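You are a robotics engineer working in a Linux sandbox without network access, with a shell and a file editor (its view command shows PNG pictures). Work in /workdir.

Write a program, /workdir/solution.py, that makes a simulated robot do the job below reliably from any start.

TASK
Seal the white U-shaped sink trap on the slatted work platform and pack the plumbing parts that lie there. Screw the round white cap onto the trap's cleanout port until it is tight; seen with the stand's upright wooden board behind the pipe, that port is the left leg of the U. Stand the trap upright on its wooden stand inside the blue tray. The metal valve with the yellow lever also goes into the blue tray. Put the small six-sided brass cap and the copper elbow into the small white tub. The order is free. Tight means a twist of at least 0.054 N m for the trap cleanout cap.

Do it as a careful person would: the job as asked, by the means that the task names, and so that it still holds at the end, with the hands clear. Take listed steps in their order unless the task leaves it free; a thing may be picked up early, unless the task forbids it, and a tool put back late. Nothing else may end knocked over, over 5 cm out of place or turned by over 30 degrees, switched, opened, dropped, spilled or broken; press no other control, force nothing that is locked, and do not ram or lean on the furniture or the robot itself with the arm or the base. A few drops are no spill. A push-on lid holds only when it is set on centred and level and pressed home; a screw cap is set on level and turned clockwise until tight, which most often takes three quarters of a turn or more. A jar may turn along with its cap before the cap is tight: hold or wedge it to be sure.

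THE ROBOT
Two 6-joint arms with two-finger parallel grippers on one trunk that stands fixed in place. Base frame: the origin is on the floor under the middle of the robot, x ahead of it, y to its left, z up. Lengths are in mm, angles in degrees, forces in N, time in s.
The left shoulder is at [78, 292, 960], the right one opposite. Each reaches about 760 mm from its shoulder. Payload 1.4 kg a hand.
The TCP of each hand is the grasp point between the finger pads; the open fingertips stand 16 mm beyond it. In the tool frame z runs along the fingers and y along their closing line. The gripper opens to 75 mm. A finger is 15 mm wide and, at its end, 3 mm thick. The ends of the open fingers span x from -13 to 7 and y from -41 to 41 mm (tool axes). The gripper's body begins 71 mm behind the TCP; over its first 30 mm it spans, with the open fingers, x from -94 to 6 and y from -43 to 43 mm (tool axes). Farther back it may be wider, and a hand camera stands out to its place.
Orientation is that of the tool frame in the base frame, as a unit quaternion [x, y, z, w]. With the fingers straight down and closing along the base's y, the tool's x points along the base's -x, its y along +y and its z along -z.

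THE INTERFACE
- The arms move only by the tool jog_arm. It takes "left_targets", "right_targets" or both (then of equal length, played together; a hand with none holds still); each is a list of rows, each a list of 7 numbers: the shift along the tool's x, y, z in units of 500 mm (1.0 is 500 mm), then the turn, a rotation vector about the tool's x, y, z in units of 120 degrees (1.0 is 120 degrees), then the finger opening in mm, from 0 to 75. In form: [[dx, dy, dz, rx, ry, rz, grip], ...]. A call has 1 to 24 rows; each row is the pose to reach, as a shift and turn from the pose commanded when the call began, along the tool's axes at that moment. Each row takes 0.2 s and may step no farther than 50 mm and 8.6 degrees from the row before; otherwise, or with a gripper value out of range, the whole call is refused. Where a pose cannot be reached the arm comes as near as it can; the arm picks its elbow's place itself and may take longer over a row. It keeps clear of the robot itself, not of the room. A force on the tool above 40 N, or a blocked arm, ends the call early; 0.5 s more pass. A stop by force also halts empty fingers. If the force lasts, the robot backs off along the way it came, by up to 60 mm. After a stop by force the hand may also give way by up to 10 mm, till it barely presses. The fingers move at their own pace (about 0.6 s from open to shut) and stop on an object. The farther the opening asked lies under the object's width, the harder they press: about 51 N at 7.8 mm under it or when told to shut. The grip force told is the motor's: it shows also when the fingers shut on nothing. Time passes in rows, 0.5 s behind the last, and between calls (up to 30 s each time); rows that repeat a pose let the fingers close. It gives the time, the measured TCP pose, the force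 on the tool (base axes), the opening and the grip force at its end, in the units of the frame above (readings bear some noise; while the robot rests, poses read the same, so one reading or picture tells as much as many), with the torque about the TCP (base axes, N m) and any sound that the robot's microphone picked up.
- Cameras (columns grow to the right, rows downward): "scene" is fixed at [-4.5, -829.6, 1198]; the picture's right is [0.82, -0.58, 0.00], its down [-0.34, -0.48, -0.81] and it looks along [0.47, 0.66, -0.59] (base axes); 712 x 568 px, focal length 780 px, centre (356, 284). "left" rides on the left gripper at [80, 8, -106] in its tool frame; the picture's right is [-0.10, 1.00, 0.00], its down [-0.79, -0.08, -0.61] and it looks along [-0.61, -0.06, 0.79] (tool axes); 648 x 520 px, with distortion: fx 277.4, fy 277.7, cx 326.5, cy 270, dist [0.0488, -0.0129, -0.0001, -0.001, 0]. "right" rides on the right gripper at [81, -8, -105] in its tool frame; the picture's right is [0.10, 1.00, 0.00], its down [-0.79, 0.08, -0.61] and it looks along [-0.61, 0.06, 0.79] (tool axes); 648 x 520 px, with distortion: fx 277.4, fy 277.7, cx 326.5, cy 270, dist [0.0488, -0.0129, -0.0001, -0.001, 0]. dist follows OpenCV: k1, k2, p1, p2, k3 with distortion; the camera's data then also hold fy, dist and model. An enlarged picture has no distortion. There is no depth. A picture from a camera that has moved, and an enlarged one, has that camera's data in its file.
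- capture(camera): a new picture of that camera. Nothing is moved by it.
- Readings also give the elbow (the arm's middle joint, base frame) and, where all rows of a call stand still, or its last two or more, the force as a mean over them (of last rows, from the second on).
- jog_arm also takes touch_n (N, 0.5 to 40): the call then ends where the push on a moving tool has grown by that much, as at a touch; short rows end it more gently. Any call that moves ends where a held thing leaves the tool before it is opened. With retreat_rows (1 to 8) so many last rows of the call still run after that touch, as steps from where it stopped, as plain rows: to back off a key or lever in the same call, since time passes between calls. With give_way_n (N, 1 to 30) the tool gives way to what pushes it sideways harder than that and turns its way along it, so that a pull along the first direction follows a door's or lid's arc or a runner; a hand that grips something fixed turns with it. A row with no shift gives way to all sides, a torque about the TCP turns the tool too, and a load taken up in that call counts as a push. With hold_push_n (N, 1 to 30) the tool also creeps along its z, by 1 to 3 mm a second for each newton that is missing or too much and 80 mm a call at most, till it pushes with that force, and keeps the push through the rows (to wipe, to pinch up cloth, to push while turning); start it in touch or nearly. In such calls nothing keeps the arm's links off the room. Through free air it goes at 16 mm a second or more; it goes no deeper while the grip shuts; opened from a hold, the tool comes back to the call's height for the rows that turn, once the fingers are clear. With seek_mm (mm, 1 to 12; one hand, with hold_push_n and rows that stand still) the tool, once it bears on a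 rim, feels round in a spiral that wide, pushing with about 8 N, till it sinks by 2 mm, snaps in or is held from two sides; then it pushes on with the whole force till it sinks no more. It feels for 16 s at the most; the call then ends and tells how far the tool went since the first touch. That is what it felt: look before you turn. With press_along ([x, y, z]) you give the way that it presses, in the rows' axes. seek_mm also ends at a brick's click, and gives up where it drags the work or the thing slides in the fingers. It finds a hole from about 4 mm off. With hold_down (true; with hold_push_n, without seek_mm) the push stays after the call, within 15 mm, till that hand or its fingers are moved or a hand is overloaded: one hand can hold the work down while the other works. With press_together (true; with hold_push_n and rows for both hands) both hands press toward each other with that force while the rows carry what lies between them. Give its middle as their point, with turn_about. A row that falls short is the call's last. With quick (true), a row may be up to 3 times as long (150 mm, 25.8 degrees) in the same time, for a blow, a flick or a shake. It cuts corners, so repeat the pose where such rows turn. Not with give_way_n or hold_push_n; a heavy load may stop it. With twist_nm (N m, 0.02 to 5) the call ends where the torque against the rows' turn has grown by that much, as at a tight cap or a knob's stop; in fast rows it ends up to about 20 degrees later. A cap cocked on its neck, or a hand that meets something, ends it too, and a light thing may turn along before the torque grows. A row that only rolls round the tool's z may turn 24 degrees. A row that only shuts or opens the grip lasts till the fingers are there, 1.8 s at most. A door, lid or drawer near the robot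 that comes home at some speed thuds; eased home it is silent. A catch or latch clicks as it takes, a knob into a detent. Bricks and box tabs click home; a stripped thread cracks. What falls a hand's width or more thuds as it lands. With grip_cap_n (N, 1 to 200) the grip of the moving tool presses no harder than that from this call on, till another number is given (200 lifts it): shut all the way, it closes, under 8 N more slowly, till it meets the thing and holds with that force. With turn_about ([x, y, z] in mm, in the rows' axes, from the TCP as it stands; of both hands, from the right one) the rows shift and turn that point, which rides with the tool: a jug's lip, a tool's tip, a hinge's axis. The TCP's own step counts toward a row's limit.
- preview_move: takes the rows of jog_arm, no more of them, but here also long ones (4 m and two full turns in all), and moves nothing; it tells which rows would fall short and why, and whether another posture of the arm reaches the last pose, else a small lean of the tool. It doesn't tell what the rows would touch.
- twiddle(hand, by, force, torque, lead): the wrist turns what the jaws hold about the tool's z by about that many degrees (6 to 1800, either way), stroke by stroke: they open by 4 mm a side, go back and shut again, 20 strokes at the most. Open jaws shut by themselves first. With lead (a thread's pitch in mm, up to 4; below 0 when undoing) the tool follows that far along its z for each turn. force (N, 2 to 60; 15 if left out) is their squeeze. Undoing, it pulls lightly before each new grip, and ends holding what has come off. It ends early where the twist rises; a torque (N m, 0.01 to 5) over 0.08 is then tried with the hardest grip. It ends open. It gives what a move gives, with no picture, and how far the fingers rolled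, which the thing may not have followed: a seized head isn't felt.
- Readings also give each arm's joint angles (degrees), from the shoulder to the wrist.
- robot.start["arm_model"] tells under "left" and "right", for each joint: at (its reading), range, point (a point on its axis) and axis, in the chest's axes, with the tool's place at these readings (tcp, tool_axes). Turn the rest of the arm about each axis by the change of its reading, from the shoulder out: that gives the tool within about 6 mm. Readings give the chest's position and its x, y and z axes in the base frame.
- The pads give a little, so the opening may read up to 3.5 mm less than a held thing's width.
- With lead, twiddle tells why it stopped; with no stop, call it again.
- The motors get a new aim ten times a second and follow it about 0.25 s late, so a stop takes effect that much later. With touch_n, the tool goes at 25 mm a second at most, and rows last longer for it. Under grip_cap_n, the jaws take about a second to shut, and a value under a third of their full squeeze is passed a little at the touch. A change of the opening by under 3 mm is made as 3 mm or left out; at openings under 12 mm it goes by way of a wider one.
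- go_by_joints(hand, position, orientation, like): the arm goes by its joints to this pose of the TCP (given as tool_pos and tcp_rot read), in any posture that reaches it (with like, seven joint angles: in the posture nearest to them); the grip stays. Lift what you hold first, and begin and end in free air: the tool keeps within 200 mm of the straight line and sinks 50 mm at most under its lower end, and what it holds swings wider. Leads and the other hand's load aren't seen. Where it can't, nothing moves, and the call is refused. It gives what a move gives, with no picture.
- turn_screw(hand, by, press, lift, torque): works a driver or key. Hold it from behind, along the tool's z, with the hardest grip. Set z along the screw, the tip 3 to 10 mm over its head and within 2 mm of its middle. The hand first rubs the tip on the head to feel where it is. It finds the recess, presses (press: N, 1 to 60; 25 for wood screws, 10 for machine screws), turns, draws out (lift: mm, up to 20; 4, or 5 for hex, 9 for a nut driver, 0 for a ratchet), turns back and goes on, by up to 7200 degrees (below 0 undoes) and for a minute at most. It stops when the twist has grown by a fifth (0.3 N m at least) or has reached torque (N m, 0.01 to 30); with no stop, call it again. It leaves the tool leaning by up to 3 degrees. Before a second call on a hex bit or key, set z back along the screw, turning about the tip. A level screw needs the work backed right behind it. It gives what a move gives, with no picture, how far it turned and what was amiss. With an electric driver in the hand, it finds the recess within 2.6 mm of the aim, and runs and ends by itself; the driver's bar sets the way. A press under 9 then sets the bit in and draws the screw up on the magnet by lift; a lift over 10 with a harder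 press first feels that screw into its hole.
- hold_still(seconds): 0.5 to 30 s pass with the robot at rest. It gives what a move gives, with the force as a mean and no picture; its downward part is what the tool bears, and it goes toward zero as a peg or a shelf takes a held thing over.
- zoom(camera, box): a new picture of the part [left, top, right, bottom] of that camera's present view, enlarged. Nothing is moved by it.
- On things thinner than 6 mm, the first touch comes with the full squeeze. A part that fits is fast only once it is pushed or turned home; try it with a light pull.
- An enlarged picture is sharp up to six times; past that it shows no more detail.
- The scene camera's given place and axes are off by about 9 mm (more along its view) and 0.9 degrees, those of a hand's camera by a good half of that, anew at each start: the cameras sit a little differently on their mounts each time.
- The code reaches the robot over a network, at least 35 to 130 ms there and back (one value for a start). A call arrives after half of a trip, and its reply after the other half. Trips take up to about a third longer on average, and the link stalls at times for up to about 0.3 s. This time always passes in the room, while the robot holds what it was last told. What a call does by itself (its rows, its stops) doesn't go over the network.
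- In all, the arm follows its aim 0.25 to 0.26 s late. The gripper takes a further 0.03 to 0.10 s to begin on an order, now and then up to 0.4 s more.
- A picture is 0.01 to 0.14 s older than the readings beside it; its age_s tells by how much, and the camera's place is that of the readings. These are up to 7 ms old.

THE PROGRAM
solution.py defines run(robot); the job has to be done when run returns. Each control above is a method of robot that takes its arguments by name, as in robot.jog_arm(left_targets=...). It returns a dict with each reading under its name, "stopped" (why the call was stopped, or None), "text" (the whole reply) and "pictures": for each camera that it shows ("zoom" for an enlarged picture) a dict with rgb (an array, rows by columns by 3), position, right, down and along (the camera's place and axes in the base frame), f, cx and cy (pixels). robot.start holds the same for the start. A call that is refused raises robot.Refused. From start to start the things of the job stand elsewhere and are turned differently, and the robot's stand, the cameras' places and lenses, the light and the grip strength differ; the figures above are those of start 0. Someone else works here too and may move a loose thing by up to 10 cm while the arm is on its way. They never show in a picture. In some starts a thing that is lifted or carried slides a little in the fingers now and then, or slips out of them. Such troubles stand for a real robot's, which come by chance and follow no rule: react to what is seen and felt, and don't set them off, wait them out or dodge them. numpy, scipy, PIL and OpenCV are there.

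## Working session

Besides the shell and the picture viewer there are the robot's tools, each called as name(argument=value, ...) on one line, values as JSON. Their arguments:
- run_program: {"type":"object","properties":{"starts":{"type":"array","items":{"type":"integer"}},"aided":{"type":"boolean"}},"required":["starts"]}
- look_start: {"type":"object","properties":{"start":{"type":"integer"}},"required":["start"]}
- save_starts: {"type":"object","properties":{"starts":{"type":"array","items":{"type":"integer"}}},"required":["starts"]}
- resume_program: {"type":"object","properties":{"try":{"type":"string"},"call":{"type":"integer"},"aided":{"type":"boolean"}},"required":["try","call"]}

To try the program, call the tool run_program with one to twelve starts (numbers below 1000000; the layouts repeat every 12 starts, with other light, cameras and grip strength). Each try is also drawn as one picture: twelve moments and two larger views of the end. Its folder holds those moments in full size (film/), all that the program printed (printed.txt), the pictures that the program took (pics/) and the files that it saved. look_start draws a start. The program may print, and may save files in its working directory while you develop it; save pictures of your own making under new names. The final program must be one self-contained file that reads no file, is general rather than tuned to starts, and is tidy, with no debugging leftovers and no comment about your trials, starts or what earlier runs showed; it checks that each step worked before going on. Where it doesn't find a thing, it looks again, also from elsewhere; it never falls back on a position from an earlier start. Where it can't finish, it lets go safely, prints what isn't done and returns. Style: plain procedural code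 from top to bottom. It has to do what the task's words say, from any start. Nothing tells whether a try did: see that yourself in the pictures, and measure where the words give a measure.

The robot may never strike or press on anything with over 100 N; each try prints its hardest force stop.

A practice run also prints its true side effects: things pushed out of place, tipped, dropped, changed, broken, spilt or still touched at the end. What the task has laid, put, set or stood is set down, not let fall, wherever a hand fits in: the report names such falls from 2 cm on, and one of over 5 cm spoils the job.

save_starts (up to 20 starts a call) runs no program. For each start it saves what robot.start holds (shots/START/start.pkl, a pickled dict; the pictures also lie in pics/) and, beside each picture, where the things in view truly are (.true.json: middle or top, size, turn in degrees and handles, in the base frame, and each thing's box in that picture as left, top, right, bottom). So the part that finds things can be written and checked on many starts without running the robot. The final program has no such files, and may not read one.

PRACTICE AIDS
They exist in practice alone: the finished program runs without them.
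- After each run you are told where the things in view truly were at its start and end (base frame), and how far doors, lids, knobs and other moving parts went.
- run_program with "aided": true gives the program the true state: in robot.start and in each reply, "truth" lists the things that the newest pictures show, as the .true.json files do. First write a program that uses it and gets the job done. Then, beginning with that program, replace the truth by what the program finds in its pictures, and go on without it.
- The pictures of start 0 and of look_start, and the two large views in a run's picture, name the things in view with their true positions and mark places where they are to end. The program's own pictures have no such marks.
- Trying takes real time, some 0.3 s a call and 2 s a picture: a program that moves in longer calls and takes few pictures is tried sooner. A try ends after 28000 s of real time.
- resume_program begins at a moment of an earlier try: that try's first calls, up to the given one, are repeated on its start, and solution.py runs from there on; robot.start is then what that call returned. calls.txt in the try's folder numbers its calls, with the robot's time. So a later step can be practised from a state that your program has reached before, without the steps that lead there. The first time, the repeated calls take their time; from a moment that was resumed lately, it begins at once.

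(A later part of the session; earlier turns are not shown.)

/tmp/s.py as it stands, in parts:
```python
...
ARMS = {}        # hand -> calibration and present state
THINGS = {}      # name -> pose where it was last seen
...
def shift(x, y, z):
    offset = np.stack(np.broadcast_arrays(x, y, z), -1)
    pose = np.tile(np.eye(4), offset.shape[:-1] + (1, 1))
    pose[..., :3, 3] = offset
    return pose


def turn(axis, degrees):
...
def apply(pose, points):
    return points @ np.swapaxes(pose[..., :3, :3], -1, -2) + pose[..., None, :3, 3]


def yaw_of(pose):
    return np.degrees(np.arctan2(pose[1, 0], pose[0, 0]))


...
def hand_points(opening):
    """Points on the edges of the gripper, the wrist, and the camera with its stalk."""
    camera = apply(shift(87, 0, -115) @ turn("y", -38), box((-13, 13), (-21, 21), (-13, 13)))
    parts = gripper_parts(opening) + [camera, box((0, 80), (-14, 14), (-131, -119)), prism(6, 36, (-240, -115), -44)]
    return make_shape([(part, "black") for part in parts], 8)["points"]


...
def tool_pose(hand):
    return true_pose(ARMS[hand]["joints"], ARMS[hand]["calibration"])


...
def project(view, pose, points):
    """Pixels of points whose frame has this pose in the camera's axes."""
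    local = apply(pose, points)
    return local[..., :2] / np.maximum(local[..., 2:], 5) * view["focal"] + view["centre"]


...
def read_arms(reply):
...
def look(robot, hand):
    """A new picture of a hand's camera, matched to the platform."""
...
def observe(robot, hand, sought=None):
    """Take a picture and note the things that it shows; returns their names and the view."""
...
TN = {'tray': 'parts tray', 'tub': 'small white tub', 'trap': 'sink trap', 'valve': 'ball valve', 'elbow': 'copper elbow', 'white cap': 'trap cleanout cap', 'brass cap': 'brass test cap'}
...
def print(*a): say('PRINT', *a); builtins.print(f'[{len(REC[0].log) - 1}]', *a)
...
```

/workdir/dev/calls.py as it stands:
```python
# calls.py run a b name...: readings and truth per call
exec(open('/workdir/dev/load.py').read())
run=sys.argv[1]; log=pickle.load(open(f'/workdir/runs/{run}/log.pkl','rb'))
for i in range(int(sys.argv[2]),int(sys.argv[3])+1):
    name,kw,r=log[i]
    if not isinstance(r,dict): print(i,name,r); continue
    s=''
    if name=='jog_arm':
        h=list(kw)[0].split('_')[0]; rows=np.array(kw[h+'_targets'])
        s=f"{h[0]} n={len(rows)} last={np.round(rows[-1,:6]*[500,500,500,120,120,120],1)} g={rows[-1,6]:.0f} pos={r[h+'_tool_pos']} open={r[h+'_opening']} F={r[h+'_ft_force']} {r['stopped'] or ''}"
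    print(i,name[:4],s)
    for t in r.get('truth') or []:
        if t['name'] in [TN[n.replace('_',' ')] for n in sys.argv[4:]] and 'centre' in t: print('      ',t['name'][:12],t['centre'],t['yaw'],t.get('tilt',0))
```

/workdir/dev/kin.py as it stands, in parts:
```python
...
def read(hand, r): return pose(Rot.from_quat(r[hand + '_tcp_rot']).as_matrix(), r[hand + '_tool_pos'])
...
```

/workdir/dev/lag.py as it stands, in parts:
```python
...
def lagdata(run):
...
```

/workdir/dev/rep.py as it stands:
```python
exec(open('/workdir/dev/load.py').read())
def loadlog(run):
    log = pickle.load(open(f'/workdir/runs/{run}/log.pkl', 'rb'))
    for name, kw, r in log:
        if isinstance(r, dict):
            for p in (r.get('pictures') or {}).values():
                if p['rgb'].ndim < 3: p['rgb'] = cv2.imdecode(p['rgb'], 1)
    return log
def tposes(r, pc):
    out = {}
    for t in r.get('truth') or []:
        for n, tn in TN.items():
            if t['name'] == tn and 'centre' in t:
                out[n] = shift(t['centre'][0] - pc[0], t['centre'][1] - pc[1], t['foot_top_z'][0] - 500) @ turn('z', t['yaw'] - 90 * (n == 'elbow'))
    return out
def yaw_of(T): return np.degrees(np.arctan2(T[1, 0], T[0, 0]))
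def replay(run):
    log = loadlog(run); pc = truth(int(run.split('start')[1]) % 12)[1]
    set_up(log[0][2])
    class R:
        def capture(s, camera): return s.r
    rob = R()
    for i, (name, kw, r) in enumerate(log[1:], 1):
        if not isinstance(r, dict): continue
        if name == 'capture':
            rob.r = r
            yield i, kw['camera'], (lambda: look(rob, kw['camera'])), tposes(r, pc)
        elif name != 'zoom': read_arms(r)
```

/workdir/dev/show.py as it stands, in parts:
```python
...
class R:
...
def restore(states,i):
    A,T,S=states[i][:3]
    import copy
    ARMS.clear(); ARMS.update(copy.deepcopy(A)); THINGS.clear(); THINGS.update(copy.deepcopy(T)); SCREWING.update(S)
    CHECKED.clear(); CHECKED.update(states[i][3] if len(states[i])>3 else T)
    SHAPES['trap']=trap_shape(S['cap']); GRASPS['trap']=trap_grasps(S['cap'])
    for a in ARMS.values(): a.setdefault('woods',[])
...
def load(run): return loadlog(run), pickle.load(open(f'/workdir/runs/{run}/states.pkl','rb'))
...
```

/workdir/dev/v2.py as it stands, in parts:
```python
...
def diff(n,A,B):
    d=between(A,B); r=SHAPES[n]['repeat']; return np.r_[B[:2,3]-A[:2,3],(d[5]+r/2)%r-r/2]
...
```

View /workdir/m.png

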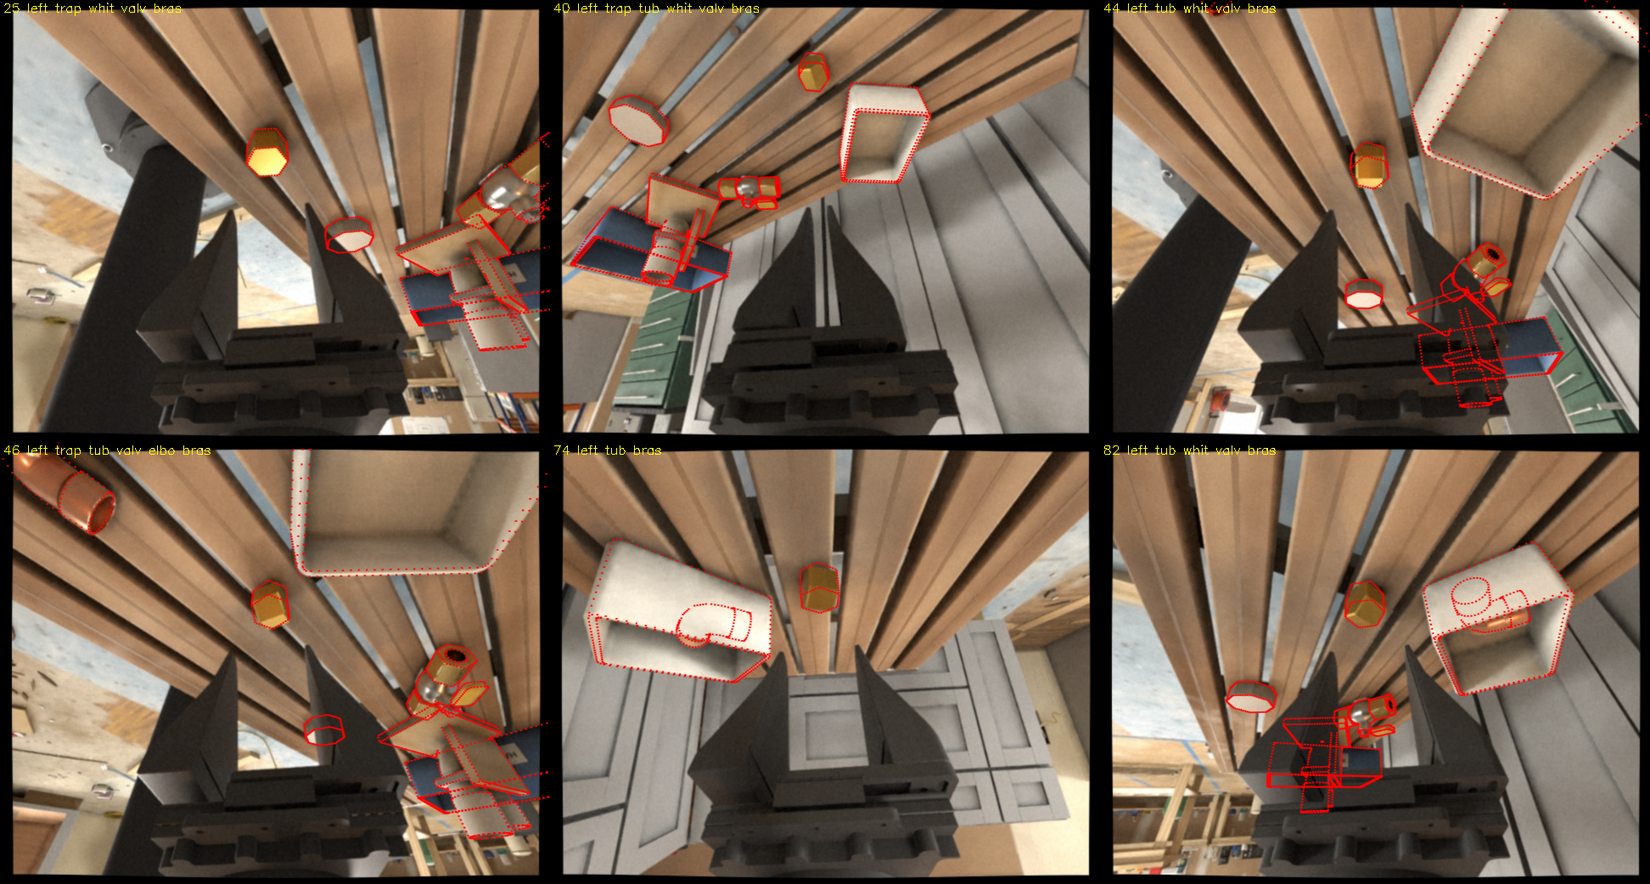

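```bash
cd /workdir; for r in 60 67 69 70 71; do grep -E "TAKE|held [0-9]|PRINT Trouble|SLID" runs/028_start$r/notes.txt | grep -B2 "Trouble" | cut -c1-110 | sed "s/^/$r /"; done; echo; grep -h SLID runs/028_*/notes.txt | cut -c1-120; python dev/pushes.py runs/028_* | cut -c1-330
```

```text
60 [62 135s] TAKE valve left w 35 tilt 27 cost 128 -> None
60 [69 165s] held 33.0 51.1 [-1.6  0.   1.3]
60 [72 171s] PRINT Trouble: the left arm was held up (stopped in row 9 (left hand): the held thing left the tool;
67 [62 146s] TAKE valve left w 50 tilt 60 cost 482 -> None
67 [71 181s] held 49.2 57.9 [ 0.7  0.  -1.2]
67 [72 183s] PRINT Trouble: the left arm was held up (stopped in row 7 (left hand): the held thing left the tool;
69 [18 39s] TAKE elbow left w 25 tilt 10 cost 168 -> tub
69 [25 64s] held 23.4 57.0 [1.4 0.  0.7]
69 [27 68s] PRINT Trouble: the left arm was held up (stopped in row 5 (left hand): the held thing left the tool; 
69 --
69 [77 177s] TAKE valve right w 27 tilt 40 cost 102 -> tray
69 [86 213s] held 25.7 56.9 [ 0.1  0.  -0.7]
69 [88 217s] PRINT Trouble: the right arm was held up (stopped in row 6 (right hand): the held thing left the too
69 [97 233s] TAKE valve right w 35 tilt 45 cost 80 -> tray
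69 [102 258s] PRINT Trouble: the valve is not where it was
69 --
69 [131 333s] TAKE trap right w 42 tilt 27 cost 20 -> None
69 [139 350s] held 40.0 57.2 [2.1 0.  0.3]
69 [142 357s] PRINT Trouble: the right arm was held up (stopped in row 16 (right hand): the held thing left the t
70 [47 111s] TAKE elbow left w 25 tilt 0 cost 84 -> tub
70 [55 132s] held 23.4 58.1 [ 0.9  0.  -1.2]
70 [57 136s] PRINT Trouble: the left arm was held up (stopped in row 5 (left hand): the held thing left the tool;
71 [22 52s] TAKE elbow left w 25 tilt 0 cost 130 -> tub
71 [39 93s] held 23.8 49.8 [-0.3  0.  -1.3]
71 [41 97s] PRINT Trouble: the left arm was held up (stopped in row 4 (left hand): the held thing left the tool; 

[29 70s] SLID elbow [ 7.2  0.2 11.9] [-0.1 -0.2 -0.3]
[53 117s] SLID brass cap [-3.7 -0.2  6.4] [-0.1 -1.3 -0. ]
[31 76s] SLID brass cap [ 1.4  0.1 13.7] [-0.5  0.1  0. ]
[50 117s] SLID brass cap [-2.1 -0.2  4.3] [3.5 2.1 0. ]
[65 152s] SLID brass cap [-4.8 -0.   5.5] [-0.  -2.8 -0. ]
[37 93s] SLID brass cap [ 5.8 -0.2  5.9] [ 1.1 -0.6 -0. ]
028_start60 36R elbow [-1,-4,-14,-25,-5] | 57 elbow [-2,-1,0,-5,0] | 58R brass [-2,0,-10,-2,-2] | 72R valve [-75,-13,-29,33,0] | 135 white [-5,2,0,0,0] | 246 white [-4,2,0,1,0] | 261R trap [-4,0,0,3,0] | 261 white [-5,1,0,2,0]
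028_start61 22 brass [-52,51,0,2,0] | 31R brass [98,42,-29,-112,89] | 66R elbow [0,2,-2,0,-8] | 174 valve [-4,3,0,1,0] | 185R valve [-2,1,0,-6,0]
028_start62 39R brass [4,1,-16,-2,-3] | 86R valve [-4,9,-12,0,1]
028_start63 35R elbow [1,-2,-4,1,8] | 36R elbow [-3,2,-1,0,-9] | 85R brass [0,0,-12,0,0] | 96 valve [9,81,0,19,0]
028_start64 50 brass [-63,67,0,-15,0] | 74R brass [0,2,-7,-1,0]
028_start65 22 brass [53,28,0,5,0] | 23 brass [13,7,0,-1,0] | 24 brass [14,7,0,3,0] | 41R brass [-3,7,-13,-1,-2] | 67R elbow [1,0,-4,0,0]
028_start66 35R elbow [0,0,-4,1,-1] | 58R brass [0,0,-6,0,0] | 205 white [3,-2,-4,0,-2]
028_start67 38R elbow [0,0,-12,0,-1] | 72R valve [-6,-5,-1,4,-2] | 123R valve [-8,0,-7,-1,0]
028_start68 39R elbow [-1,-2,-5,4,-1] | 60R brass [-17,1,-15,-3,-2] | 60 tub [-6,0,0,-4,0] | 60 elbow [-4,0,0,-4,0] | 61R brass [-18,4,0,-5,0] | 61 tub [-11,0,0,-9,0] | 61 elbow [-8,-1,0,-8,0]
028_start69 27R elbow [-23,-11,-18,160,173] | 40 elbow [-2,-1,0,-5,1] | 41 elbow [4,-1,1,8,-2] | 70R brass [0,0,-8,0,-2] | 88R valve [-42,4,-19,-2,0] | 142R trap [-87,-48,-27,-56,-1]
028_start70 43R brass [3,1,-5,-2,-2] | 57R elbow [-44,-12,-18,109,173] | 83R elbow [0,0,-5,0,-1] | 113R valve [-2,2,-6,0,0] | 114R valve [-3,1,-8,3,-1]
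028_start71 25 elbow [78,27,0,131,-4] | 41R elbow [9,-10,-19,36,0] | 65R elbow [1,1,-7,1,-2] | 85R brass [2,1,-6,0,-1]
```

```bash
cd /workdir; for r in 63 64 68; do echo "== $r"; grep -B9 -A5 "PRINT Trouble" runs/028_start$r/notes.txt | cut -c1-170; done; echo == 61; grep -B9 -A14 "not seen under" runs/028_start61/notes.txt | cut -c1-170
```

```text
== 63
[31 74s] place (40,367,12;-105) (18,3,11;105)
[34 81s] LET GO elbow (38,366,10;-105) 23.7
[39 90s] look l (38,366,199;90)  elbow | tub=1.05 white=0.81 valve=0.66 elbow=1.51(34,365,3;-103) brass?=0.49
[39 90s] TAKE brass cap left w 26 tilt 0 cost 107 -> tub
[43 99s] look l (-69,238,79;126)  brass cap | tub=0.68 white?=0.50 brass=1.13(-67,235,0;5)
[46 104s] held 25.0 51.1 [0.6 0.  0.1]
[50 117s] SLID brass cap [-2.1 -0.2  4.3] [3.5 2.1 0. ]
[50 117s] look l (72,339,112;-60)  tub | tub=1.00(57,363,1;150) elbow=1.22
[50 117s] place (73,345,20;-180) (-21,6,19;30)
[52 122s] PRINT Trouble: the left arm cannot reach
[59 137s] look l (-103,202,52;143)   | trap=0.89 white=0.97 valve?=0.41
[59 137s] place (-97,196,0;23) (-97,196,0;23)
[61 141s] LET GO brass cap (-97,196,-2;22) 25.0
[66 151s] look l (35,314,201;120)  elbow | tub=1.07 white=0.86 valve=1.07 elbow=1.38(36,366,0;-102) brass=1.05
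[66 151s] TAKE brass cap left w 26 tilt 50 cost 132 -> tub
== 64
[23 53s] TAKE elbow left w 25 tilt 10 cost 193 -> tub
[28 74s] look l (-82,432,77;-130)  elbow | tub=0.93 elbow=1.22(-61,440,0;48)
[31 80s] held 23.8 58.2 [ 2.3  0.  -0. ]
[36 90s] look l (35,446,98;121)  tub | tub=0.87(54,433,-0;31) white=0.91 brass=1.13
[36 90s] place (41,420,3;-59) (-18,-6,3;-90)
[39 96s] LET GO elbow (41,421,4;-59) 23.8
[44 106s] look l (89,421,200;120)  elbow | tub=0.99 valve=1.12 elbow=1.41(39,417,3;-58) brass=1.10
[44 106s] TAKE brass cap left w 26 tilt 27 cost 86 -> tub
[49 118s] look l (1,127,77;-146)  brass cap | tub=0.96 white?=0.41 valve=1.01 brass=1.08(5,136,0;33)
[52 124s] PRINT Trouble: the fingers have not got hold of the brass cap
[52 124s] LET GO None  0.0
[57 135s] look l (35,469,200;-90)  elbow | tub=1.00 elbow=1.36(39,422,0;-58)
[59 140s] look l (2,184,197;-150)  brass cap | tub=0.98 valve=1.17 elbow?=0.49 brass=1.11(-58,201,0;17)
[59 140s] TAKE brass cap left w 26 tilt 34 cost 70 -> tub
[63 148s] look l (-63,199,76;-163)  brass cap | tub=0.89 white=1.03 valve=0.75 brass=1.02(-58,203,-0;20)
== 68
[47 110s] look l (-143,198,77;-164)  brass cap | tub=0.75 white=1.02 valve?=0.38 brass=1.12(-141,201,-0;13)
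[50 116s] held 25.3 60.0 [1.5 0.  0.5]
[54 123s] look l (37,281,101;-111)  tub | tub=1.02(51,312,1;71) elbow=1.05
[54 123s] place (42,287,12;71) (-25,-0,11;-0)
[59 132s] LET GO brass cap (35,287,7;71) 25.3
[64 140s] look l (25,386,192;-120)  brass cap | tub?=0.68(175,241,-0;170) elbow=1.17(-10,316,0;166) brass?=0.79(-33,282,0;48)
[64 140s] glimpse brass cap False
[66 145s] look l (91,337,207;-60)  brass cap | tub=1.03(34,309,1;58) brass=0.86(14,291,0;48)
[68 148s] look l (82,356,197;-60)  tub | tub=1.05(34,312,1;58) brass=0.90
[68 148s] PRINT Trouble: no arm can take the elbow to its place
[70 154s] look l (31,317,192;-90)  elbow | tub=0.89 brass=0.99
[72 158s] look l (41,466,201;-60)  elbow | tub=0.85 brass=0.96
[74 161s] look l (-11,368,198;-90)  elbow | tub=0.95 elbow=1.19(40,324,0;166) brass=0.88
[76 166s] look l (30,162,200;-90)  valve | tub=1.05 white=1.00 valve=1.24(80,111,-0;32) elbow=1.00 brass?=0.51
[79 177s] look r (9,-418,200;-150)  tray | tray=0.99(56,-372,1;115) trap=0.98
== 61
[245 524s] look l (-61,-26,162;159)   | tray=1.07 trap=0.98 valve=0.69
[245 524s]    offset [ 0.3 -0.  13.2] turned 0 trap (-50,-26,0;23) hold [ 4.2 -0.4 19.5]
[247 526s] look l (-63,-27,159;159)   | tray=1.06 trap=0.98 valve=0.70
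[247 526s]    offset [-1.7 -0.3  9.3] turned 0 trap (-50,-26,0;23) hold [ 4.2 -0.4 19.5]
[249 529s] look l (-61,-29,155;158)   | tray=1.08 trap=0.96 valve=0.72
[249 529s]    offset [ 1.3 -1.4  5.4] turned 0 trap (-51,-28,0;22) hold [ 4.3 -0.5 19.6]
[251 532s] look l (-61,-27,155;138)   | tray=1.05 trap=0.97
[251 532s]    offset [ 0.9 -1.7  5.6] turned 0 trap (-52,-27,0;20) hold [ 4.1 -0.7 19.6]
[253 537s] look l (-57,-27,154;77)   | tray=0.94 trap?=0.52 valve=0.78
[253 537s] PRINT Trouble: the trap is not seen under the cap
[254 539s] LET GO white cap (-59,-32,135;-36) 49.1
[259 548s] look l (-53,23,198;90)  trap | tray=1.00 trap=0.96(-52,-28,0;20)
[259 548s] TAKE trap right w 50 tilt 0 cost 0 -> None
[265 566s] look r (-61,-30,206;-59)  trap | trap=1.00(-53,-28,0;20) tub=1.01 brass=1.02
[273 578s] held 49.1 54.4 [-0.7  0.   0.2]
[275 582s] look r (-60,-31,151;-117)   | tray?=0.30 trap=1.06
[275 582s]    offset [0.5 0.6 4.7] turned 19 trap (-54,-30,0;20) hold [ 0.9  0.2 15.8]
[277 587s] look r (-59,-32,150;-178)   | tray=1.01 trap=1.09 tub=1.00 valve=0.67 brass=0.93
[277 587s]    offset [1.4 0.4 3.7] turned 77 trap (-54,-30,0;20) hold [ 0.8  0.4 15.9]
[279 592s] look r (-61,-34,149;123)   | trap=1.05 valve=0.73
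[279 592s]    offset [0.  0.5 3.1] turned 138 trap (-54,-31,0;19) hold [ 1.6  0.3 15.9]
[281 595s] look r (-62,-35,149;92)   | tray=0.96 trap=1.01
[281 595s]    offset [0.5 0.4 2.6] turned 197 trap (-55,-31,0;19) hold [ 1.6  0.3 16. ]
[281 595s] LET GO white cap (-61,-33,133;115) 49.1
```

```bash
cd /workdir; python dev/calls.py 028_start68 53 61 brass_cap tub | cut -c1-150; cat > /tmp/q.py <<'E'
import sys
sys.argv=['x']
exec(open('/workdir/dev/show.py').read().split("if __name__")[0])
log,states=load('028_start61'); ims=[]
for i in (44,46,74,82,96,110,124,138):
    if i not in states: i=min(states,key=lambda k:abs(k-i))
    restore(states,i); rob=R(); rob.r=log[i][2]; hand=log[i][1]['camera']; view=look(rob,hand)
    u,v=project(view,inv(view['camera']),THINGS['brass cap'][None,:3,3]+[0,0,12])[0].astype(int)
    im=(np.exp(view['tone'])-4).clip(0,255).astype(np.uint8)[max(v-45,0):v+45,max(u-45,0):u+45]
    ims.append(cv2.resize(im,(300,300),interpolation=cv2.INTER_CUBIC)[...,::-1])
cv2.imwrite('/workdir/m.png',np.vstack([np.hstack(ims[:4]),np.hstack(ims[4:])]))
E
python /tmp/q.py
```

```text
53 jog_ l n=16 last=[-193.6   37.9   28.    -8.9    0.5  -57. ] g=0 pos=[541.6, 277.1, 597.0] open=25.3 F=[-4.4, -0.6, 2.5] 
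       brass test c [541.0, 275.0, 588.0] -112.0 0
       small white  [554.0, 302.0, 525.0] -109.0 0
54 capt 
       brass test c [541.0, 275.0, 588.0] -112.0 0
       small white  [554.0, 302.0, 525.0] -109.0 0
55 jog_ l n=4 last=[-2.  -3.  11.2  0.4 -0.7 -1.5] g=0 pos=[542.9, 280.1, 587.5] open=25.3 F=[-6.3, -0.6, 3.1] 
       brass test c [542.0, 278.0, 579.0] -111.0 1
       small white  [554.0, 302.0, 525.0] -109.0 0
56 jog_ l n=3 last=[ 0.8  2.4 -0.2 -0.6  0.2  0.1] g=0 pos=[542.9, 280.2, 587.3] open=25.3 F=[-4.8, -0.4, 2.3] 
       brass test c [542.0, 278.0, 579.0] -111.0 1
       small white  [554.0, 302.0, 525.0] -109.0 0
57 jog_ l n=3 last=[ -2.7 -12.5 -13.4   2.1  -0.7   0.1] g=0 pos=[547.9, 279.1, 589.4] open=25.3 F=[10.7, -1.2, -6.2] 
       brass test c [546.0, 278.0, 581.0] -110.0 1
       small white  [554.0, 302.0, 525.0] -109.0 0
58 jog_ l n=10 last=[13.3 12.4 56.5 -2.1  0.7  0.9] g=0 pos=[539.5, 279.5, 543.0] open=25.3 F=[-4.9, -0.1, 3.0] 
       brass test c [537.0, 280.0, 535.0] -111.0 1
       small white  [554.0, 302.0, 525.0] -109.0 0
59 jog_ l n=5 last=[ 1.  -0.7 14.7  0.2  0.7 -1. ] g=0 pos=[538.8, 280.1, 525.3] open=25.3 F=[4.7, -1.2, -2.7] 
       brass test c [553.0, 279.0, 529.0] -110.0 2
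       small white  [554.0, 302.0, 525.0] -109.0 0
60 jog_ l n=3 last=[-0. -0. -0. -0. -0.  0.] g=34 pos=[538.8, 280.0, 523.5] open=34.2 F=[-5.9, 0.1, 2.5] 
       brass test c [536.0, 280.0, 514.0] -113.0 0
       small white  [548.0, 302.0, 525.0] -113.0 0
61 jog_ l n=9 last=[-10.3   2.8 -74.4   0.4  -0.1  -0.2] g=34 pos=[528.3, 280.1, 587.1] open=34.2 F=[-3.3, -0.2, -1.8] 
       brass test c [518.0, 284.0, 514.0] -118.0 0
       small white  [537.0, 302.0, 525.0] -122.0 0
```

View /workdir/m.png

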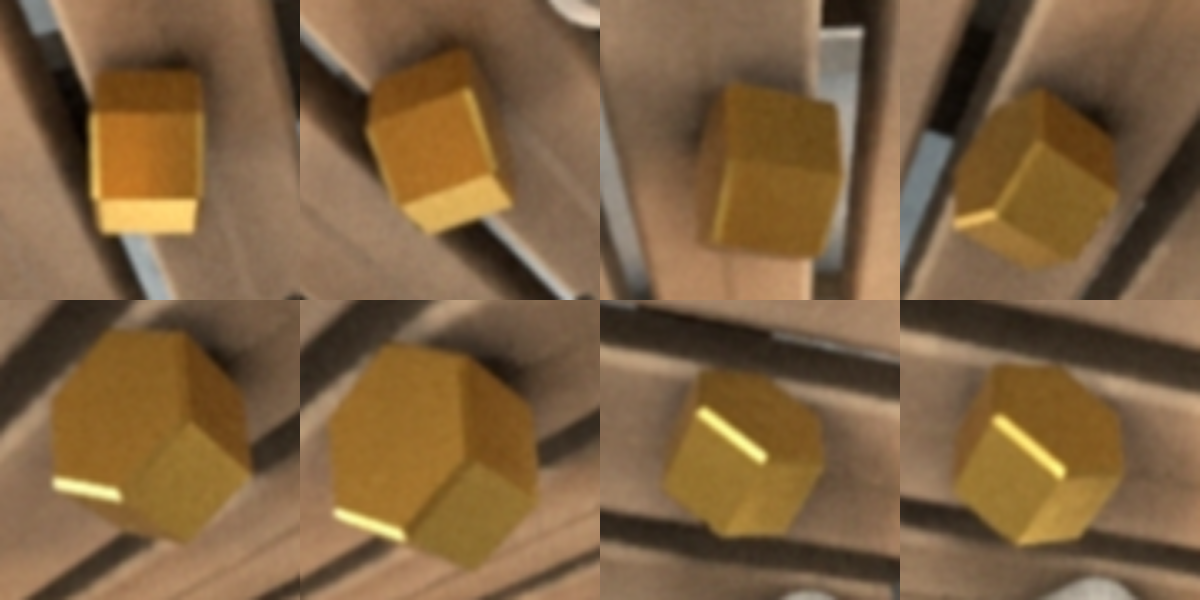

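```bash
cd /workdir; grep -A8 "TAKE brass" runs/028_start68/notes.txt | head -8 | cut -c1-150; cat > /tmp/q.py <<'E'
import sys
sys.argv=['x']
exec(open('/workdir/dev/show.py').read().split("if __name__")[0])
log,states=load('028_start68'); restore(states,54); rob=R(); rob.r=log[54][2]; observe(rob,'left','tub'); arm=ARMS['left']
print('hold',arm['hold'][:3,3],'tub',THINGS['tub'][:3,3],yaw_of(THINGS['tub']))
for i in range(54,62):
    read_arms(log[i][2]); T=tool_pose('left'); L=inv(THINGS['tub'])@T; P=apply(L,hand_points(round(arm['opening']))); P=P[P[:,2]<51]
    t={t['name']:t for t in log[i][2]['truth'] if 'centre' in t}; b,tb=t[TN['brass cap']],t[TN['tub']]
    tb0=shift(554,302,500)@turn('z',71); bt=apply(inv(tb0),np.array([b['centre']]))[0]-[0,0,10]
    print(i,arm['joints'].round(1),'brass est',(L@arm['hold'])[:3,3],'true',bt,'hand ext',P[:,:2].min(0,initial=0),P[:,:2].max(0,initial=0), log[i][2]['left_wrist_torque'])
E
python /tmp/q.py
```

```text
[43 102s] TAKE brass cap left w 26 tilt 10 cost 94 -> tub
[47 110s] look l (-143,198,77;-164)  brass cap | tub=0.75 white=1.02 valve?=0.38 brass=1.12(-141,201,-0;13)
[50 116s] held 25.3 60.0 [1.5 0.  0.5]
[54 123s] look l (37,281,101;-111)  tub | tub=1.02(51,312,1;71) elbow=1.05
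[54 123s] place (42,287,12;71) (-25,-0,11;-0)
[59 132s] LET GO brass cap (35,287,7;71) 25.3
[64 140s] look l (25,386,192;-120)  brass cap | tub?=0.68(175,241,-0;170) elbow=1.17(-10,316,0;166) brass?=0.79(-33,282,0;48)
[64 140s] glimpse brass cap False
hold [ 1.09  0.   22.23] tub [ 50.68 310.26   1.31] 70.77121408232536Traceback (most recent call last):
  File "/tmp/q.py", line 7, in <module>
    read_arms(log[i][2]); T=tool_pose('left'); L=inv(THINGS['tub'])@T; P=apply(L,hand_points(round(arm['opening']))); P=P[P[:,2]<51]
    ~~~~~~~~~^^^^^^^^^^^
  File "/workdir/src/c_arm.py", line 16, in read_arms
    angles = reply[hand + "_joint angles"]
             ~~~~~^^^^^^^^^^^^^^^^^^^^^^^^
KeyError: 'left_joint angles'
```

```bash
cd /workdir; sed -i 's/range(54,62)/(53,55,56,57,58,59,60,61)/' /tmp/q.py; sed -i "s/^print('hold'/np.set_printoptions(precision=1,suppress=True,linewidth=250); print('hold'/" /tmp/q.py; python /tmp/q.py; python - <<'E'
exec(open('/workdir/dev/rep.py').read())
log=loadlog('028_start68')
for i in (55,56,57,58,59): print(i,(np.array(log[i][1]['left_targets'])[:,:6]*[500,500,500,120,120,120]).round(1).tolist())
E
```

```text
hold [ 1.1  0.  22.2] tub [ 50.7 310.3   1.3] 70.77121408232536
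53 [ -0.6  86.6  49.3  44.1   7.9 -69.7] brass est [-28.6   2.5  77.8] true [-29.8   3.5  78. ] hand ext [0. 0.] [0. 0.] [-0.04, -0.02, -0.02]
55 [ -0.3  88.5  47.6  43.8   8.3 -70.7] brass est [-25.2   2.3  68.4] true [-26.6   3.5  69. ] hand ext [0. 0.] [0. 0.] [-0.06, 0.1, -0.05]
56 [ -0.3  88.7  47.3  44.    8.3 -70.8] brass est [-25.1   2.3  68.2] true [-26.6   3.5  69. ] hand ext [0. 0.] [0. 0.] [-0.03, 0.0, -0.06]
57 [ -0.4  88.6  46.8  43.9   8.4 -71.2] brass est [-24.   -2.3  70.4] true [-25.3  -0.2  71. ] hand ext [0. 0.] [0. 0.] [-0.02, 0.09, 0.01]
58 [ -0.5  99.   36.   45.4   8.6 -70.8] brass est [-27.2   5.6  23.8] true [-26.3   8.9  25. ] hand ext [-37.2 -12. ] [ 0.  22.5] [0.01, 0.07, 0.0]
59 [ -0.4 106.4  24.6  49.9   8.4 -71.2] brass est [-27.1   6.6   5.9] true [-22.1  -6.5  19. ] hand ext [-41. -18.] [ 0.  26.2] [0.02, 0.12, -0.07]
60 [ -0.4 104.3  29.7  46.3   8.4 -71.3] brass est [-27.2   6.4   4.4] true [-26.7   9.9   4. ] hand ext [-41.3 -22.2] [ 0. 34.] [0.04, -0.06, -0.03]
61 [ -0.3  86.3  52.8  42.5   8.3 -71.5] brass est [-30.2  16.6  67.8] true [-28.7  28.2   4. ] hand ext [0. 0.] [0. 0.] [0.01, -0.02, -0.03]
55 [[1.0, 1.7, 4.6, -0.3, -0.0, -0.2], [-0.8, -1.8, 7.7, 0.3, -0.4, -0.8], [-1.7, -2.7, 10.3, 0.4, -0.6, -1.3], [-2.0, -3.0, 11.2, 0.4, -0.7, -1.5]]
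56 [[1.4, 4.0, 0.7, -0.7, 0.3, 0.3], [1.0, 2.9, 0.1, -0.6, 0.2, 0.2], [0.8, 2.4, -0.2, -0.6, 0.2, 0.1]]
57 [[0.6, 1.6, 1.0, -0.2, 0.1, 0.2], [-2.5, -12.0, -13.1, 2.1, -0.7, 0.1], [-2.7, -12.5, -13.4, 2.1, -0.7, 0.1]]
58 [[5.3, 7.8, 14.8, -1.2, 0.4, 0.1], [6.2, 8.0, 19.8, -1.3, 0.4, 0.2], [7.2, 8.3, 25.8, -1.3, 0.4, 0.2], [9.1, 11.4, 32.0, -1.9, 0.7, 0.9], [10.2, 11.7, 38.4, -1.9, 0.7, 0.9], [11.2, 11.9, 44.4, -2.0, 0.7, 0.9], [12.1, 12.1, 49.5, -2.0, 0.7, 0.9], [12.7, 12.2, 53.3, -2.0, 0.7, 0.9], [13.1, 12.4, 55.7, -2.0, 0.7, 0.9], [13.3, 12.4, 56.5, -2.1, 0.7, 0.9]]
59 [[2.4, 3.8, 3.3, -0.8, 0.1, -0.1], [1.1, 2.5, 7.1, -0.3, 0.7, -0.7], [1.0, 0.8, 10.9, -0.1, 0.7, -0.8], [1.0, -0.3, 13.7, 0.1, 0.7, -1.0], [1.0, -0.7, 14.7, 0.2, 0.7, -1.0]]
```

```bash
cd /workdir; cat dev/jerk.py; python dev/jerk.py runs/028_* runs/027_* 2>&1 | cut -c1-220 | head -40
```

```text
# change of (true held thing - read tool) between consecutive small moves; joint motion during still calls
src=open('/workdir/dev/lag.py').read().split("if __name__")[0]; exec(src)
import glob
NT={v:k for k,v in TN.items()}
stats=[]
for run in sorted(glob.glob('/workdir/runs/'+sys.argv[1]+'_*')):
    run=run.split('/')[-1]
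    try: d=lagdata(run)
    except Exception as e: continue
    log=pickle.load(open(f'/workdir/runs/{run}/log.pkl','rb')); prev=None
    for e in d:
        r=log[e['i']][2]; h=e['h']; pos=np.array(r[h+'_tool_pos'])
        still=abs(e['c'][-1]-e['c'][0]).max()<0.02; dj=e['j']-e['j0']
        if still and abs(dj).max()>0.9: print(run,e['i'],'still j',e['j'].round(0),'dj',dj.round(1),e['grip'])
        cur=None
        if e['grip']==0 and e['op']>15:
            ts=[(norm(np.array(t['centre'])-pos),t) for t in r.get('truth') or [] if t['name'] in NT and 'centre' in t and NT[t['name']] in('elbow','brass cap','valve')]
            ts=[t for t in ts if t[0]<45]
            if ts: t=min(ts,key=lambda t:t[0])[1]; cur=(t['name'],np.array(t['centre'])-pos,e['j'])
        if cur and prev and cur[0]==prev[0] and abs(cur[2]-prev[2])[[0,4,5]].max()<4:
            dd=cur[1]-prev[1]; stats.append((e['j'][2],norm(dd)))
            if norm(dd)>6.5: print(run,e['i'],cur[0][:6],'j',e['j'].round(0),'jump',dd.round(0),'n',len(e['c'])-1)
        prev=cur
s=np.array(stats)
for lo,hi in((0,25),(25,30),(30,40),(40,60),(60,200)):
    m=(s[:,0]>=lo)&(s[:,0]<hi)
    if m.any(): print(lo,hi,m.sum(),np.percentile(s[m,1],[50,90,100]).round(1))
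Traceback (most recent call last):
  File "/workdir/dev/jerk.py", line 26, in <module>
    m=(s[:,0]>=lo)&(s[:,0]<hi)
       ~^^^^^
IndexError: too many indices for array: array is 1-dimensional, but 2 were indexed
```

```bash
cd /workdir; cat dev/lag.py | head -30; python dev/jerk.py 028 | cut -c1-200 | head -40; python dev/jerk.py 027 | cut -c1-200 | tail -15
```

```text
exec(open('/workdir/dev/load.py').read())
def jof(r,hand):
    side=SIDE[hand]; a=r[hand+'_joint angles']
    j=np.array([-side*a[0],a[1],a[3],a[4],side*(a[5]-90),-side*a[6]])
    p=chain(j); p[:3,3]=r[hand+'_tool_pos']-arm_base(hand)[:3,3]; f=unchain(p)
    return f if abs(f-j).max()<0.3 else j
def lagdata(run):
    log=pickle.load(open(f'/workdir/runs/{run}/log.pkl','rb')); cmd={}; out=[]; prev={}
    for i,(n,kw,r) in enumerate(log):
        if not isinstance(r,dict): continue
        if n=='go_by_joints':
            h=kw['hand']; P=shift(*kw['position']); P[:3,:3]=Rotation.from_quat(kw['orientation']).as_matrix(); cmd[h]=inv(arm_base(h))@P; prev[h]=jof(r,h)
        elif n=='jog_arm':
            h='left' if 'left_targets' in kw else 'right'
            if cmd.get(h) is None: continue
            rows=np.array(kw[h+'_targets']); P=cmd[h]@motion(rows[:,:6]*np.repeat([500,120],3))
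            c=np.vstack([unchain(cmd[h]),unchain(P)]); cmd[h]=P[-1]
            j=jof(r,h)
            if r['stopped']: cmd[h]=None; continue
            out.append(dict(run=run,i=i,h=h,c=c,j0=prev[h],j=j,grip=rows[-1,6],op=r[h+'_opening'],t=r['time_s'])); prev[h]=j
    return out
if __name__=='__main__':
    d=lagdata(sys.argv[1])
    for e in d:
        if int(sys.argv[2])<=e['i']<=int(sys.argv[3]): print(e['i'],e['h'][0],len(e['c'])-1,'j',e['j'].round(0),'dc',e['c'][-1]-e['c'][0],'dj',e['j']-e['j0'],'res',e['j']-e['c'][-1])
028_start60 26 copper j [-34.  75. 108. -18.  25. -69.] jump [ -1.   0. -13.] n 6
028_start60 97 still j [ 51. 105.  40.  -7. -25.  27.] dj [-0.  -0.1  0.3 -0.9  0.  -0.2] 53.0
028_start60 210 still j [ 23.  50.  99.  29.  -0. 104.] dj [-0.   0.  -0.1  0.9  0.1 -0.2] 68.0
028_start62 26 still j [-10. 103.  33.  43. -20.  88.] dj [ 0.   0.5 -1.2  0.8  0.   0. ] 0.0
028_start62 87 still j [-53. 104.  34.   4. -17.  20.] dj [-0.1  0.3 -1.1  0.5  0.2  0. ] 34.7
028_start66 48 still j [-24. 108.  22.  48.   9. -70.] dj [ 0.   0.5 -1.1  0.7 -0.1 -0.1] 0.0
028_start66 70 still j [-31. 109.  31.  -2.  20. -19.] dj [-0.1  0.7 -1.6  0.9  0.1 -0. ] 0.0
028_start66 117 still j [ 45.  97.  46.  30. -19.  69.] dj [ 0.   0.4 -1.   0.8 -0.   0. ] 0.0
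028_start66 191 still j [ 19.  72.  69.  36. -20.  79.] dj [ 0.   0.7 -1.1  0.8 -0.1  0.1] 0.0
028_start67 43 still j [  2.  79.  41.  42. -12.  27.] dj [ 0.1  0.   1.  -0.9 -0.3 -0. ] 44.0
028_start67 57 still j [ -1. 105.  36.   3.  18. -28.] dj [ 0.   0.   0.7 -1.1  0.  -0.1] 33.9
028_start68 59 brass  j [ -0. 106.  25.  50.   8. -71.] jump [17. -2. 12.] n 5
028_start68 60 still j [ -0. 104.  30.  46.   8. -71.] dj [-0.  -2.2  5.1 -3.7 -0.  -0.1] 34.3
028_start70 31 still j [ -8.  84. 126. -43. -40.  76.] dj [ 0.1  0.5 -0.  -1.1 -0.2  0.1] 0.0
028_start70 32 brass  j [ -8.  79. 130. -41. -40.  77.] jump [-0. -0. -9.] n 6
028_start70 99 still j [ 41. 114.  20.   4. -11.  12.] dj [-0.  -0.1  0.9 -1.3 -0.2  0. ] 0.0
028_start70 100 ball v j [ 41. 104.  39.  -4. -11.  12.] jump [ -9.  -8. -14.] n 7
028_start70 101 ball v j [ 40.  68.  71.  -0. -10.  11.] jump [ 9. 11. 10.] n 11
028_start70 114 still j [  7.  91.  66.  39. -41. 108.] dj [ 0.  -0.1  0.8 -1.  -0.5  0. ] 34.6
0 25 3 [ 2.1 16.8 20.5]
25 30 2 [0.5 0.9 0.9]
30 40 13 [ 1.3  3.1 18.3]
40 60 61 [1.8 3.  3.9]
60 200 222 [ 1.3  2.9 17.4]
027_start19 71 still j [-12.  76.  46.  37.   2. -14.] dj [ 0.1  0.6 -1.2  0.9 -0.2 -0. ] 68.0
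027_start19 89 still j [-15.  81.  37.  43.   3. -17.] dj [ 0.   0.6 -1.3  1.3 -0.   0. ] 45.0
027_start19 130 still j [-23.  71.  58.  31.  -5.   4.] dj [-0.1  0.4 -0.8  1.  -0.   0. ] 45.0
027_start30 189 still j [ -6. 104.  28.  27. -34.  55.] dj [-0.   0.6 -1.1  0.7 -0.2 -0. ] 0.0
027_start33 161 still j [-17.  94.  49.   6. -32.  44.] dj [ 0.   0.4 -1.2  1.2 -0.1  0.1] 0.0
027_start34 163 still j [-28.  93.  45.  42.  25. -95.] dj [-0.   0.5 -1.1  0.6 -0.   0.1] 0.0
027_start35 177 still j [-36.  90.  70. -21.  45. -46.] dj [ 0.   0.  -0.1 -1.   0.9  0.1] 0.0
027_start4 49 still j [ -9.  97.  39.  30. -21.  52.] dj [-0.1  0.5 -1.   0.4  0.  -0.5] 0.0
027_start4 84 still j [ -6.  86.  79. -15. -43.  48.] dj [ 0.   0.3 -0.9  0.9 -0.2  0.3] 0.0
30 40 1 [1.5 1.5 1.5]
40 60 52 [1.5 3.3 4.3]
60 200 129 [1.8 3.  6.4]
```

```bash
cd /workdir; cat > /tmp/q.py <<'E'
src=open('/workdir/dev/lag.py').read().split("if __name__")[0]; exec(src)
np.set_printoptions(precision=1,suppress=True,linewidth=200)
for run,a,b in (('028_start68',57,61),):
    d=lagdata(run); t=None
    for e in d:
        if a<=e['i']<=b: print(e['i'],'dt',round(e['t']-t,2),'rows',len(e['c'])-1,'j',e['j'][1:4],'cmd',*e['c'][-3:,1:4])
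        t=e['t']
import glob
rows=[]
for run in sorted(glob.glob('/workdir/runs/01[78]_*')+glob.glob('/workdir/runs/02[78]_*')):
    run=run.split('/')[-1]; d=lagdata(run)
    for e in d:
        res=e['j']-e['c'][-1]; dc=e['c'][-1]-e['c'][0]
        rows.append((e['c'][-1,2],res[2],dc[2],len(e['c'])-1,abs(np.diff(e['c'][:,2])).max()))
        if abs(res[2])>2.2: print(run,e['i'],'cmd',e['c'][-1,1:4],'res',res[1:4],'dc',dc[1:4],'n',len(e['c'])-1,'g',e['grip'])
r=np.array(rows)
for lo,hi in((0,22),(22,26),(26,30),(30,35),(35,45),(45,60),(60,200)):
    m=(r[:,0]>=lo)&(r[:,0]<hi); print(lo,hi,m.sum(),np.percentile(abs(r[m,1]),[50,90,99,100]))
E
python /tmp/q.py | cut -c1-170 | tail -50
```

```text
57 dt 1.2 rows 3 j [88.6 46.8 43.9] cmd [89.4 46.9 44.3] [87.8 46.8 43.7] [87.8 46.8 43.7]
58 dt 2.5 rows 10 j [99.  36.  45.4] cmd [99.4 35.5 45.4] [100.1  34.7  45.6] [100.3  34.4  45.7]
59 dt 1.5 rows 5 j [106.4  24.6  49.9] cmd [103.9  29.5  47.3] [105.2  27.4  47.9] [105.7  26.6  48.1]
60 dt 1.2 rows 3 j [104.3  29.7  46.3] cmd [105.7  26.6  48.1] [105.7  26.6  48.1] [105.7  26.6  48.1]
61 dt 2.3 rows 9 j [86.3 52.8 42.5] cmd [86.9 49.9 43.3] [85.9 50.7 43.4] [85.6 51.  43.4]
017_start32 58 cmd [101.1  34.9  44.7] res [ 1.  -3.1  1.8] dc [0. 0. 0.] n 3 g 37.4
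017_start34 87 cmd [113.6  19.9   4.4] res [ 1.1 -4.   1.7] dc [-1.6  0.6 -0.6] n 3 g 45.0
017_start34 88 cmd [115.2  19.9   4.4] res [ 1.7 -4.8  2.2] dc [ 1.6  0.  -0. ] n 6 g 45.0
017_start34 89 cmd [113.6  19.9   4.4] res [ 2.5 -4.   2. ] dc [-1.6 -0.   0. ] n 3 g 45.0
017_start34 90 cmd [113.6  19.9   4.4] res [ 1.8 -2.5  1.6] dc [ 0.  0. -0.] n 3 g 0.0
018_start38 70 cmd [92.5 48.  29. ] res [-0.8  2.2 -0.9] dc [ 16.2 -13.5  -2.7] n 7 g 0.0
018_start38 257 cmd [84.5 29.6 46.8] res [ 0.6 -2.5  1.6] dc [ 1.3 -2.8  1.6] n 7 g 58.0
018_start46 43 cmd [ 71.4 137.  -35.6] res [-18.9   9.6   9. ] dc [ 36.8 -13.7 -22. ] n 8 g 44.0
018_start46 344 cmd [62.  65.7 53.7] res [-0.4  2.4 -1.4] dc [ 18.3 -34.4  15.3] n 24 g 0.0
018_start47 209 cmd [84.9 27.8 55.3] res [ 0.9 -2.9  1.8] dc [ 1.9 -4.2  1.3] n 7 g 57.9
027_start30 188 cmd [105.   26.8  27.3] res [-1.8  2.5 -1.5] dc [ 12.2 -13.9   4. ] n 9 g 68.0
028_start60 94 cmd [106.1  36.9  -4.7] res [-1.2  2.3 -0.8] dc [ 0.  0. -0.] n 3 g 53.0
028_start60 95 cmd [106.1  36.9  -4.7] res [-1.4  2.7 -1.5] dc [0. 0. 0.] n 4 g 53.0
028_start60 96 cmd [106.1  36.9  -4.7] res [-1.3  2.3 -1. ] dc [ 0. -0.  0.] n 4 g 53.0
028_start60 97 cmd [106.1  36.9  -4.7] res [-1.4  2.6 -2. ] dc [-0.  0. -0.] n 4 g 53.0
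028_start60 98 cmd [106.1  36.9  -4.7] res [-1.3  2.3 -1.2] dc [0. 0. 0.] n 3 g 0.0
028_start60 249 cmd [69.  51.3 54.3] res [-0.3  2.7 -0.9] dc [ 15.7 -28.5  11.6] n 18 g 0.0
028_start60 252 cmd [71.1 54.6 49. ] res [ 0.1  2.3 -0.7] dc [-0.1  2.4 -2.3] n 4 g 0.0
028_start60 253 cmd [71.1 54.  49.6] res [-0.2  2.8 -0.8] dc [-0.  -0.6  0.6] n 4 g 0.0
028_start60 254 cmd [71.1 54.  49.6] res [-0.   3.2 -1. ] dc [-0. -0.  0.] n 3 g 0.0
028_start60 255 cmd [71.1 54.  49.6] res [ 0.   3.1 -0.7] dc [ 0.  0. -0.] n 4 g 0.0
028_start60 256 cmd [71.1 54.  49.6] res [ 0.1  2.8 -0.6] dc [-0. -0.  0.] n 4 g 0.0
028_start60 257 cmd [77.8 51.8 44.4] res [-0.1  2.7 -0.4] dc [ 6.7 -2.2 -5.1] n 10 g 0.0
028_start60 258 cmd [80.2 50.4 43.4] res [-1.4  3.5  0.1] dc [ 2.4 -1.4 -1. ] n 5 g 0.0
028_start60 262 cmd [74.8 51.2 52.2] res [-1.6  2.3 -1. ] dc [ 7.  -6.9  2.2] n 3 g 57.9
028_start60 263 cmd [74.8 51.2 52.2] res [-1.5  2.9 -1.4] dc [0. 0. 0.] n 3 g 57.9
028_start66 175 cmd [91.8 34.8 56.9] res [-2.2 -2.2  2.2] dc [ 4.3 -8.8  4.1] n 7 g 0.0
028_start66 177 cmd [94.2 29.9 59.1] res [-1.9 -3.   2.7] dc [ 2.4 -4.9  2.3] n 7 g 0.0
028_start68 60 cmd [105.7  26.6  48.1] res [-1.4  3.  -1.8] dc [ 0. -0.  0.] n 3 g 34.3
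028_start70 98 cmd [116.2  17.1   6. ] res [-2.   2.3 -1.2] dc [ 15.5 -24.5   9. ] n 9 g 45.0
028_start70 99 cmd [116.2  17.1   6. ] res [-2.1  3.3 -2.5] dc [0. 0. 0.] n 3 g 0.0
028_start70 100 cmd [102.5  35.9  -4.7] res [1.5 2.8 0.4] dc [-13.7  18.8 -10.7] n 7 g 0.0
0 22 7 [3.3 4.3 4.7 4.8]
22 26 12 [1.4 2.1 2.2 2.2]
26 30 36 [1.2 2.5 3.  3. ]
30 35 44 [0.6 1.7 2.7 3.1]
35 45 261 [0.5 1.4 2.4 2.8]
45 60 847 [0.4 1.2 2.3 3.5]
60 200 6821 [0.3 0.8 1.5 9.6]
```

```bash
cd /workdir; cat dev/exp.py; python - <<'E'
exec(open('/workdir/dev/rep.py').read())
log=loadlog('028_start68')
rows=np.array(log[59][1]['left_targets']).tolist()
open('/workdir/solution.py','w').write(f'''
import numpy as np
from scipy.spatial.transform import Rotation as R
rows=np.array({rows})
def show(tag,r):
    t=[t for t in r.get('truth') or [] if t['name']=='brass test cap' and 'centre' in t]
    print(tag,r['time_s'],r['left_tool_pos'],r['left_joint angles'][1:5],r['left_ft_force'],t and t[0]['centre'])
def back(last):
    Q=R.from_rotvec(last[3:6]*120,degrees=True).inv(); return np.r_[Q.apply(-last[:3]),Q.as_rotvec(degrees=True)/120,0]
def lin(last,n): return (np.linspace(0,1,n+1)[1:,None]*last).tolist()
def run(robot):
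    show('start',robot.start)
    for tag,rr in (('same',rows.tolist()),('slow',lin(rows[-1],15)),('same',rows.tolist()),('fast',lin(rows[-1],2))):
        show(tag,robot.jog_arm(left_targets=rr))
        for k in range(2): show('  still',robot.jog_arm(left_targets=[[0]*7]))
        show('  up',robot.jog_arm(left_targets=lin(back(rows[-1]),8)))
''')
E
```

```text
# exp.py run call body.py -> solution.py that restores the state at that capture and runs body
import sys,pickle,base64,glob
run,call,body=sys.argv[1:4]
st=pickle.load(open(f'/workdir/runs/{run}/states.pkl','rb'))[int(call)]
src=''.join(open(f).read() for f in sorted(glob.glob('/workdir/src/[a-z]_*.py')))
src+=f'''

import pickle, base64
def restore(robot):
    A,T,S,C=pickle.loads(base64.b64decode({base64.b64encode(pickle.dumps(st))!r}))
    ARMS.update(A); THINGS.update(T); SCREWING.update(S); CHECKED.update(C)
    SHAPES['trap']=trap_shape(S['cap']); GRASPS['trap']=trap_grasps(S['cap'])
'''+open(body).read()+open('/workdir/dev/hook.py').read()
open('/workdir/solution.py','w').write(src)
```

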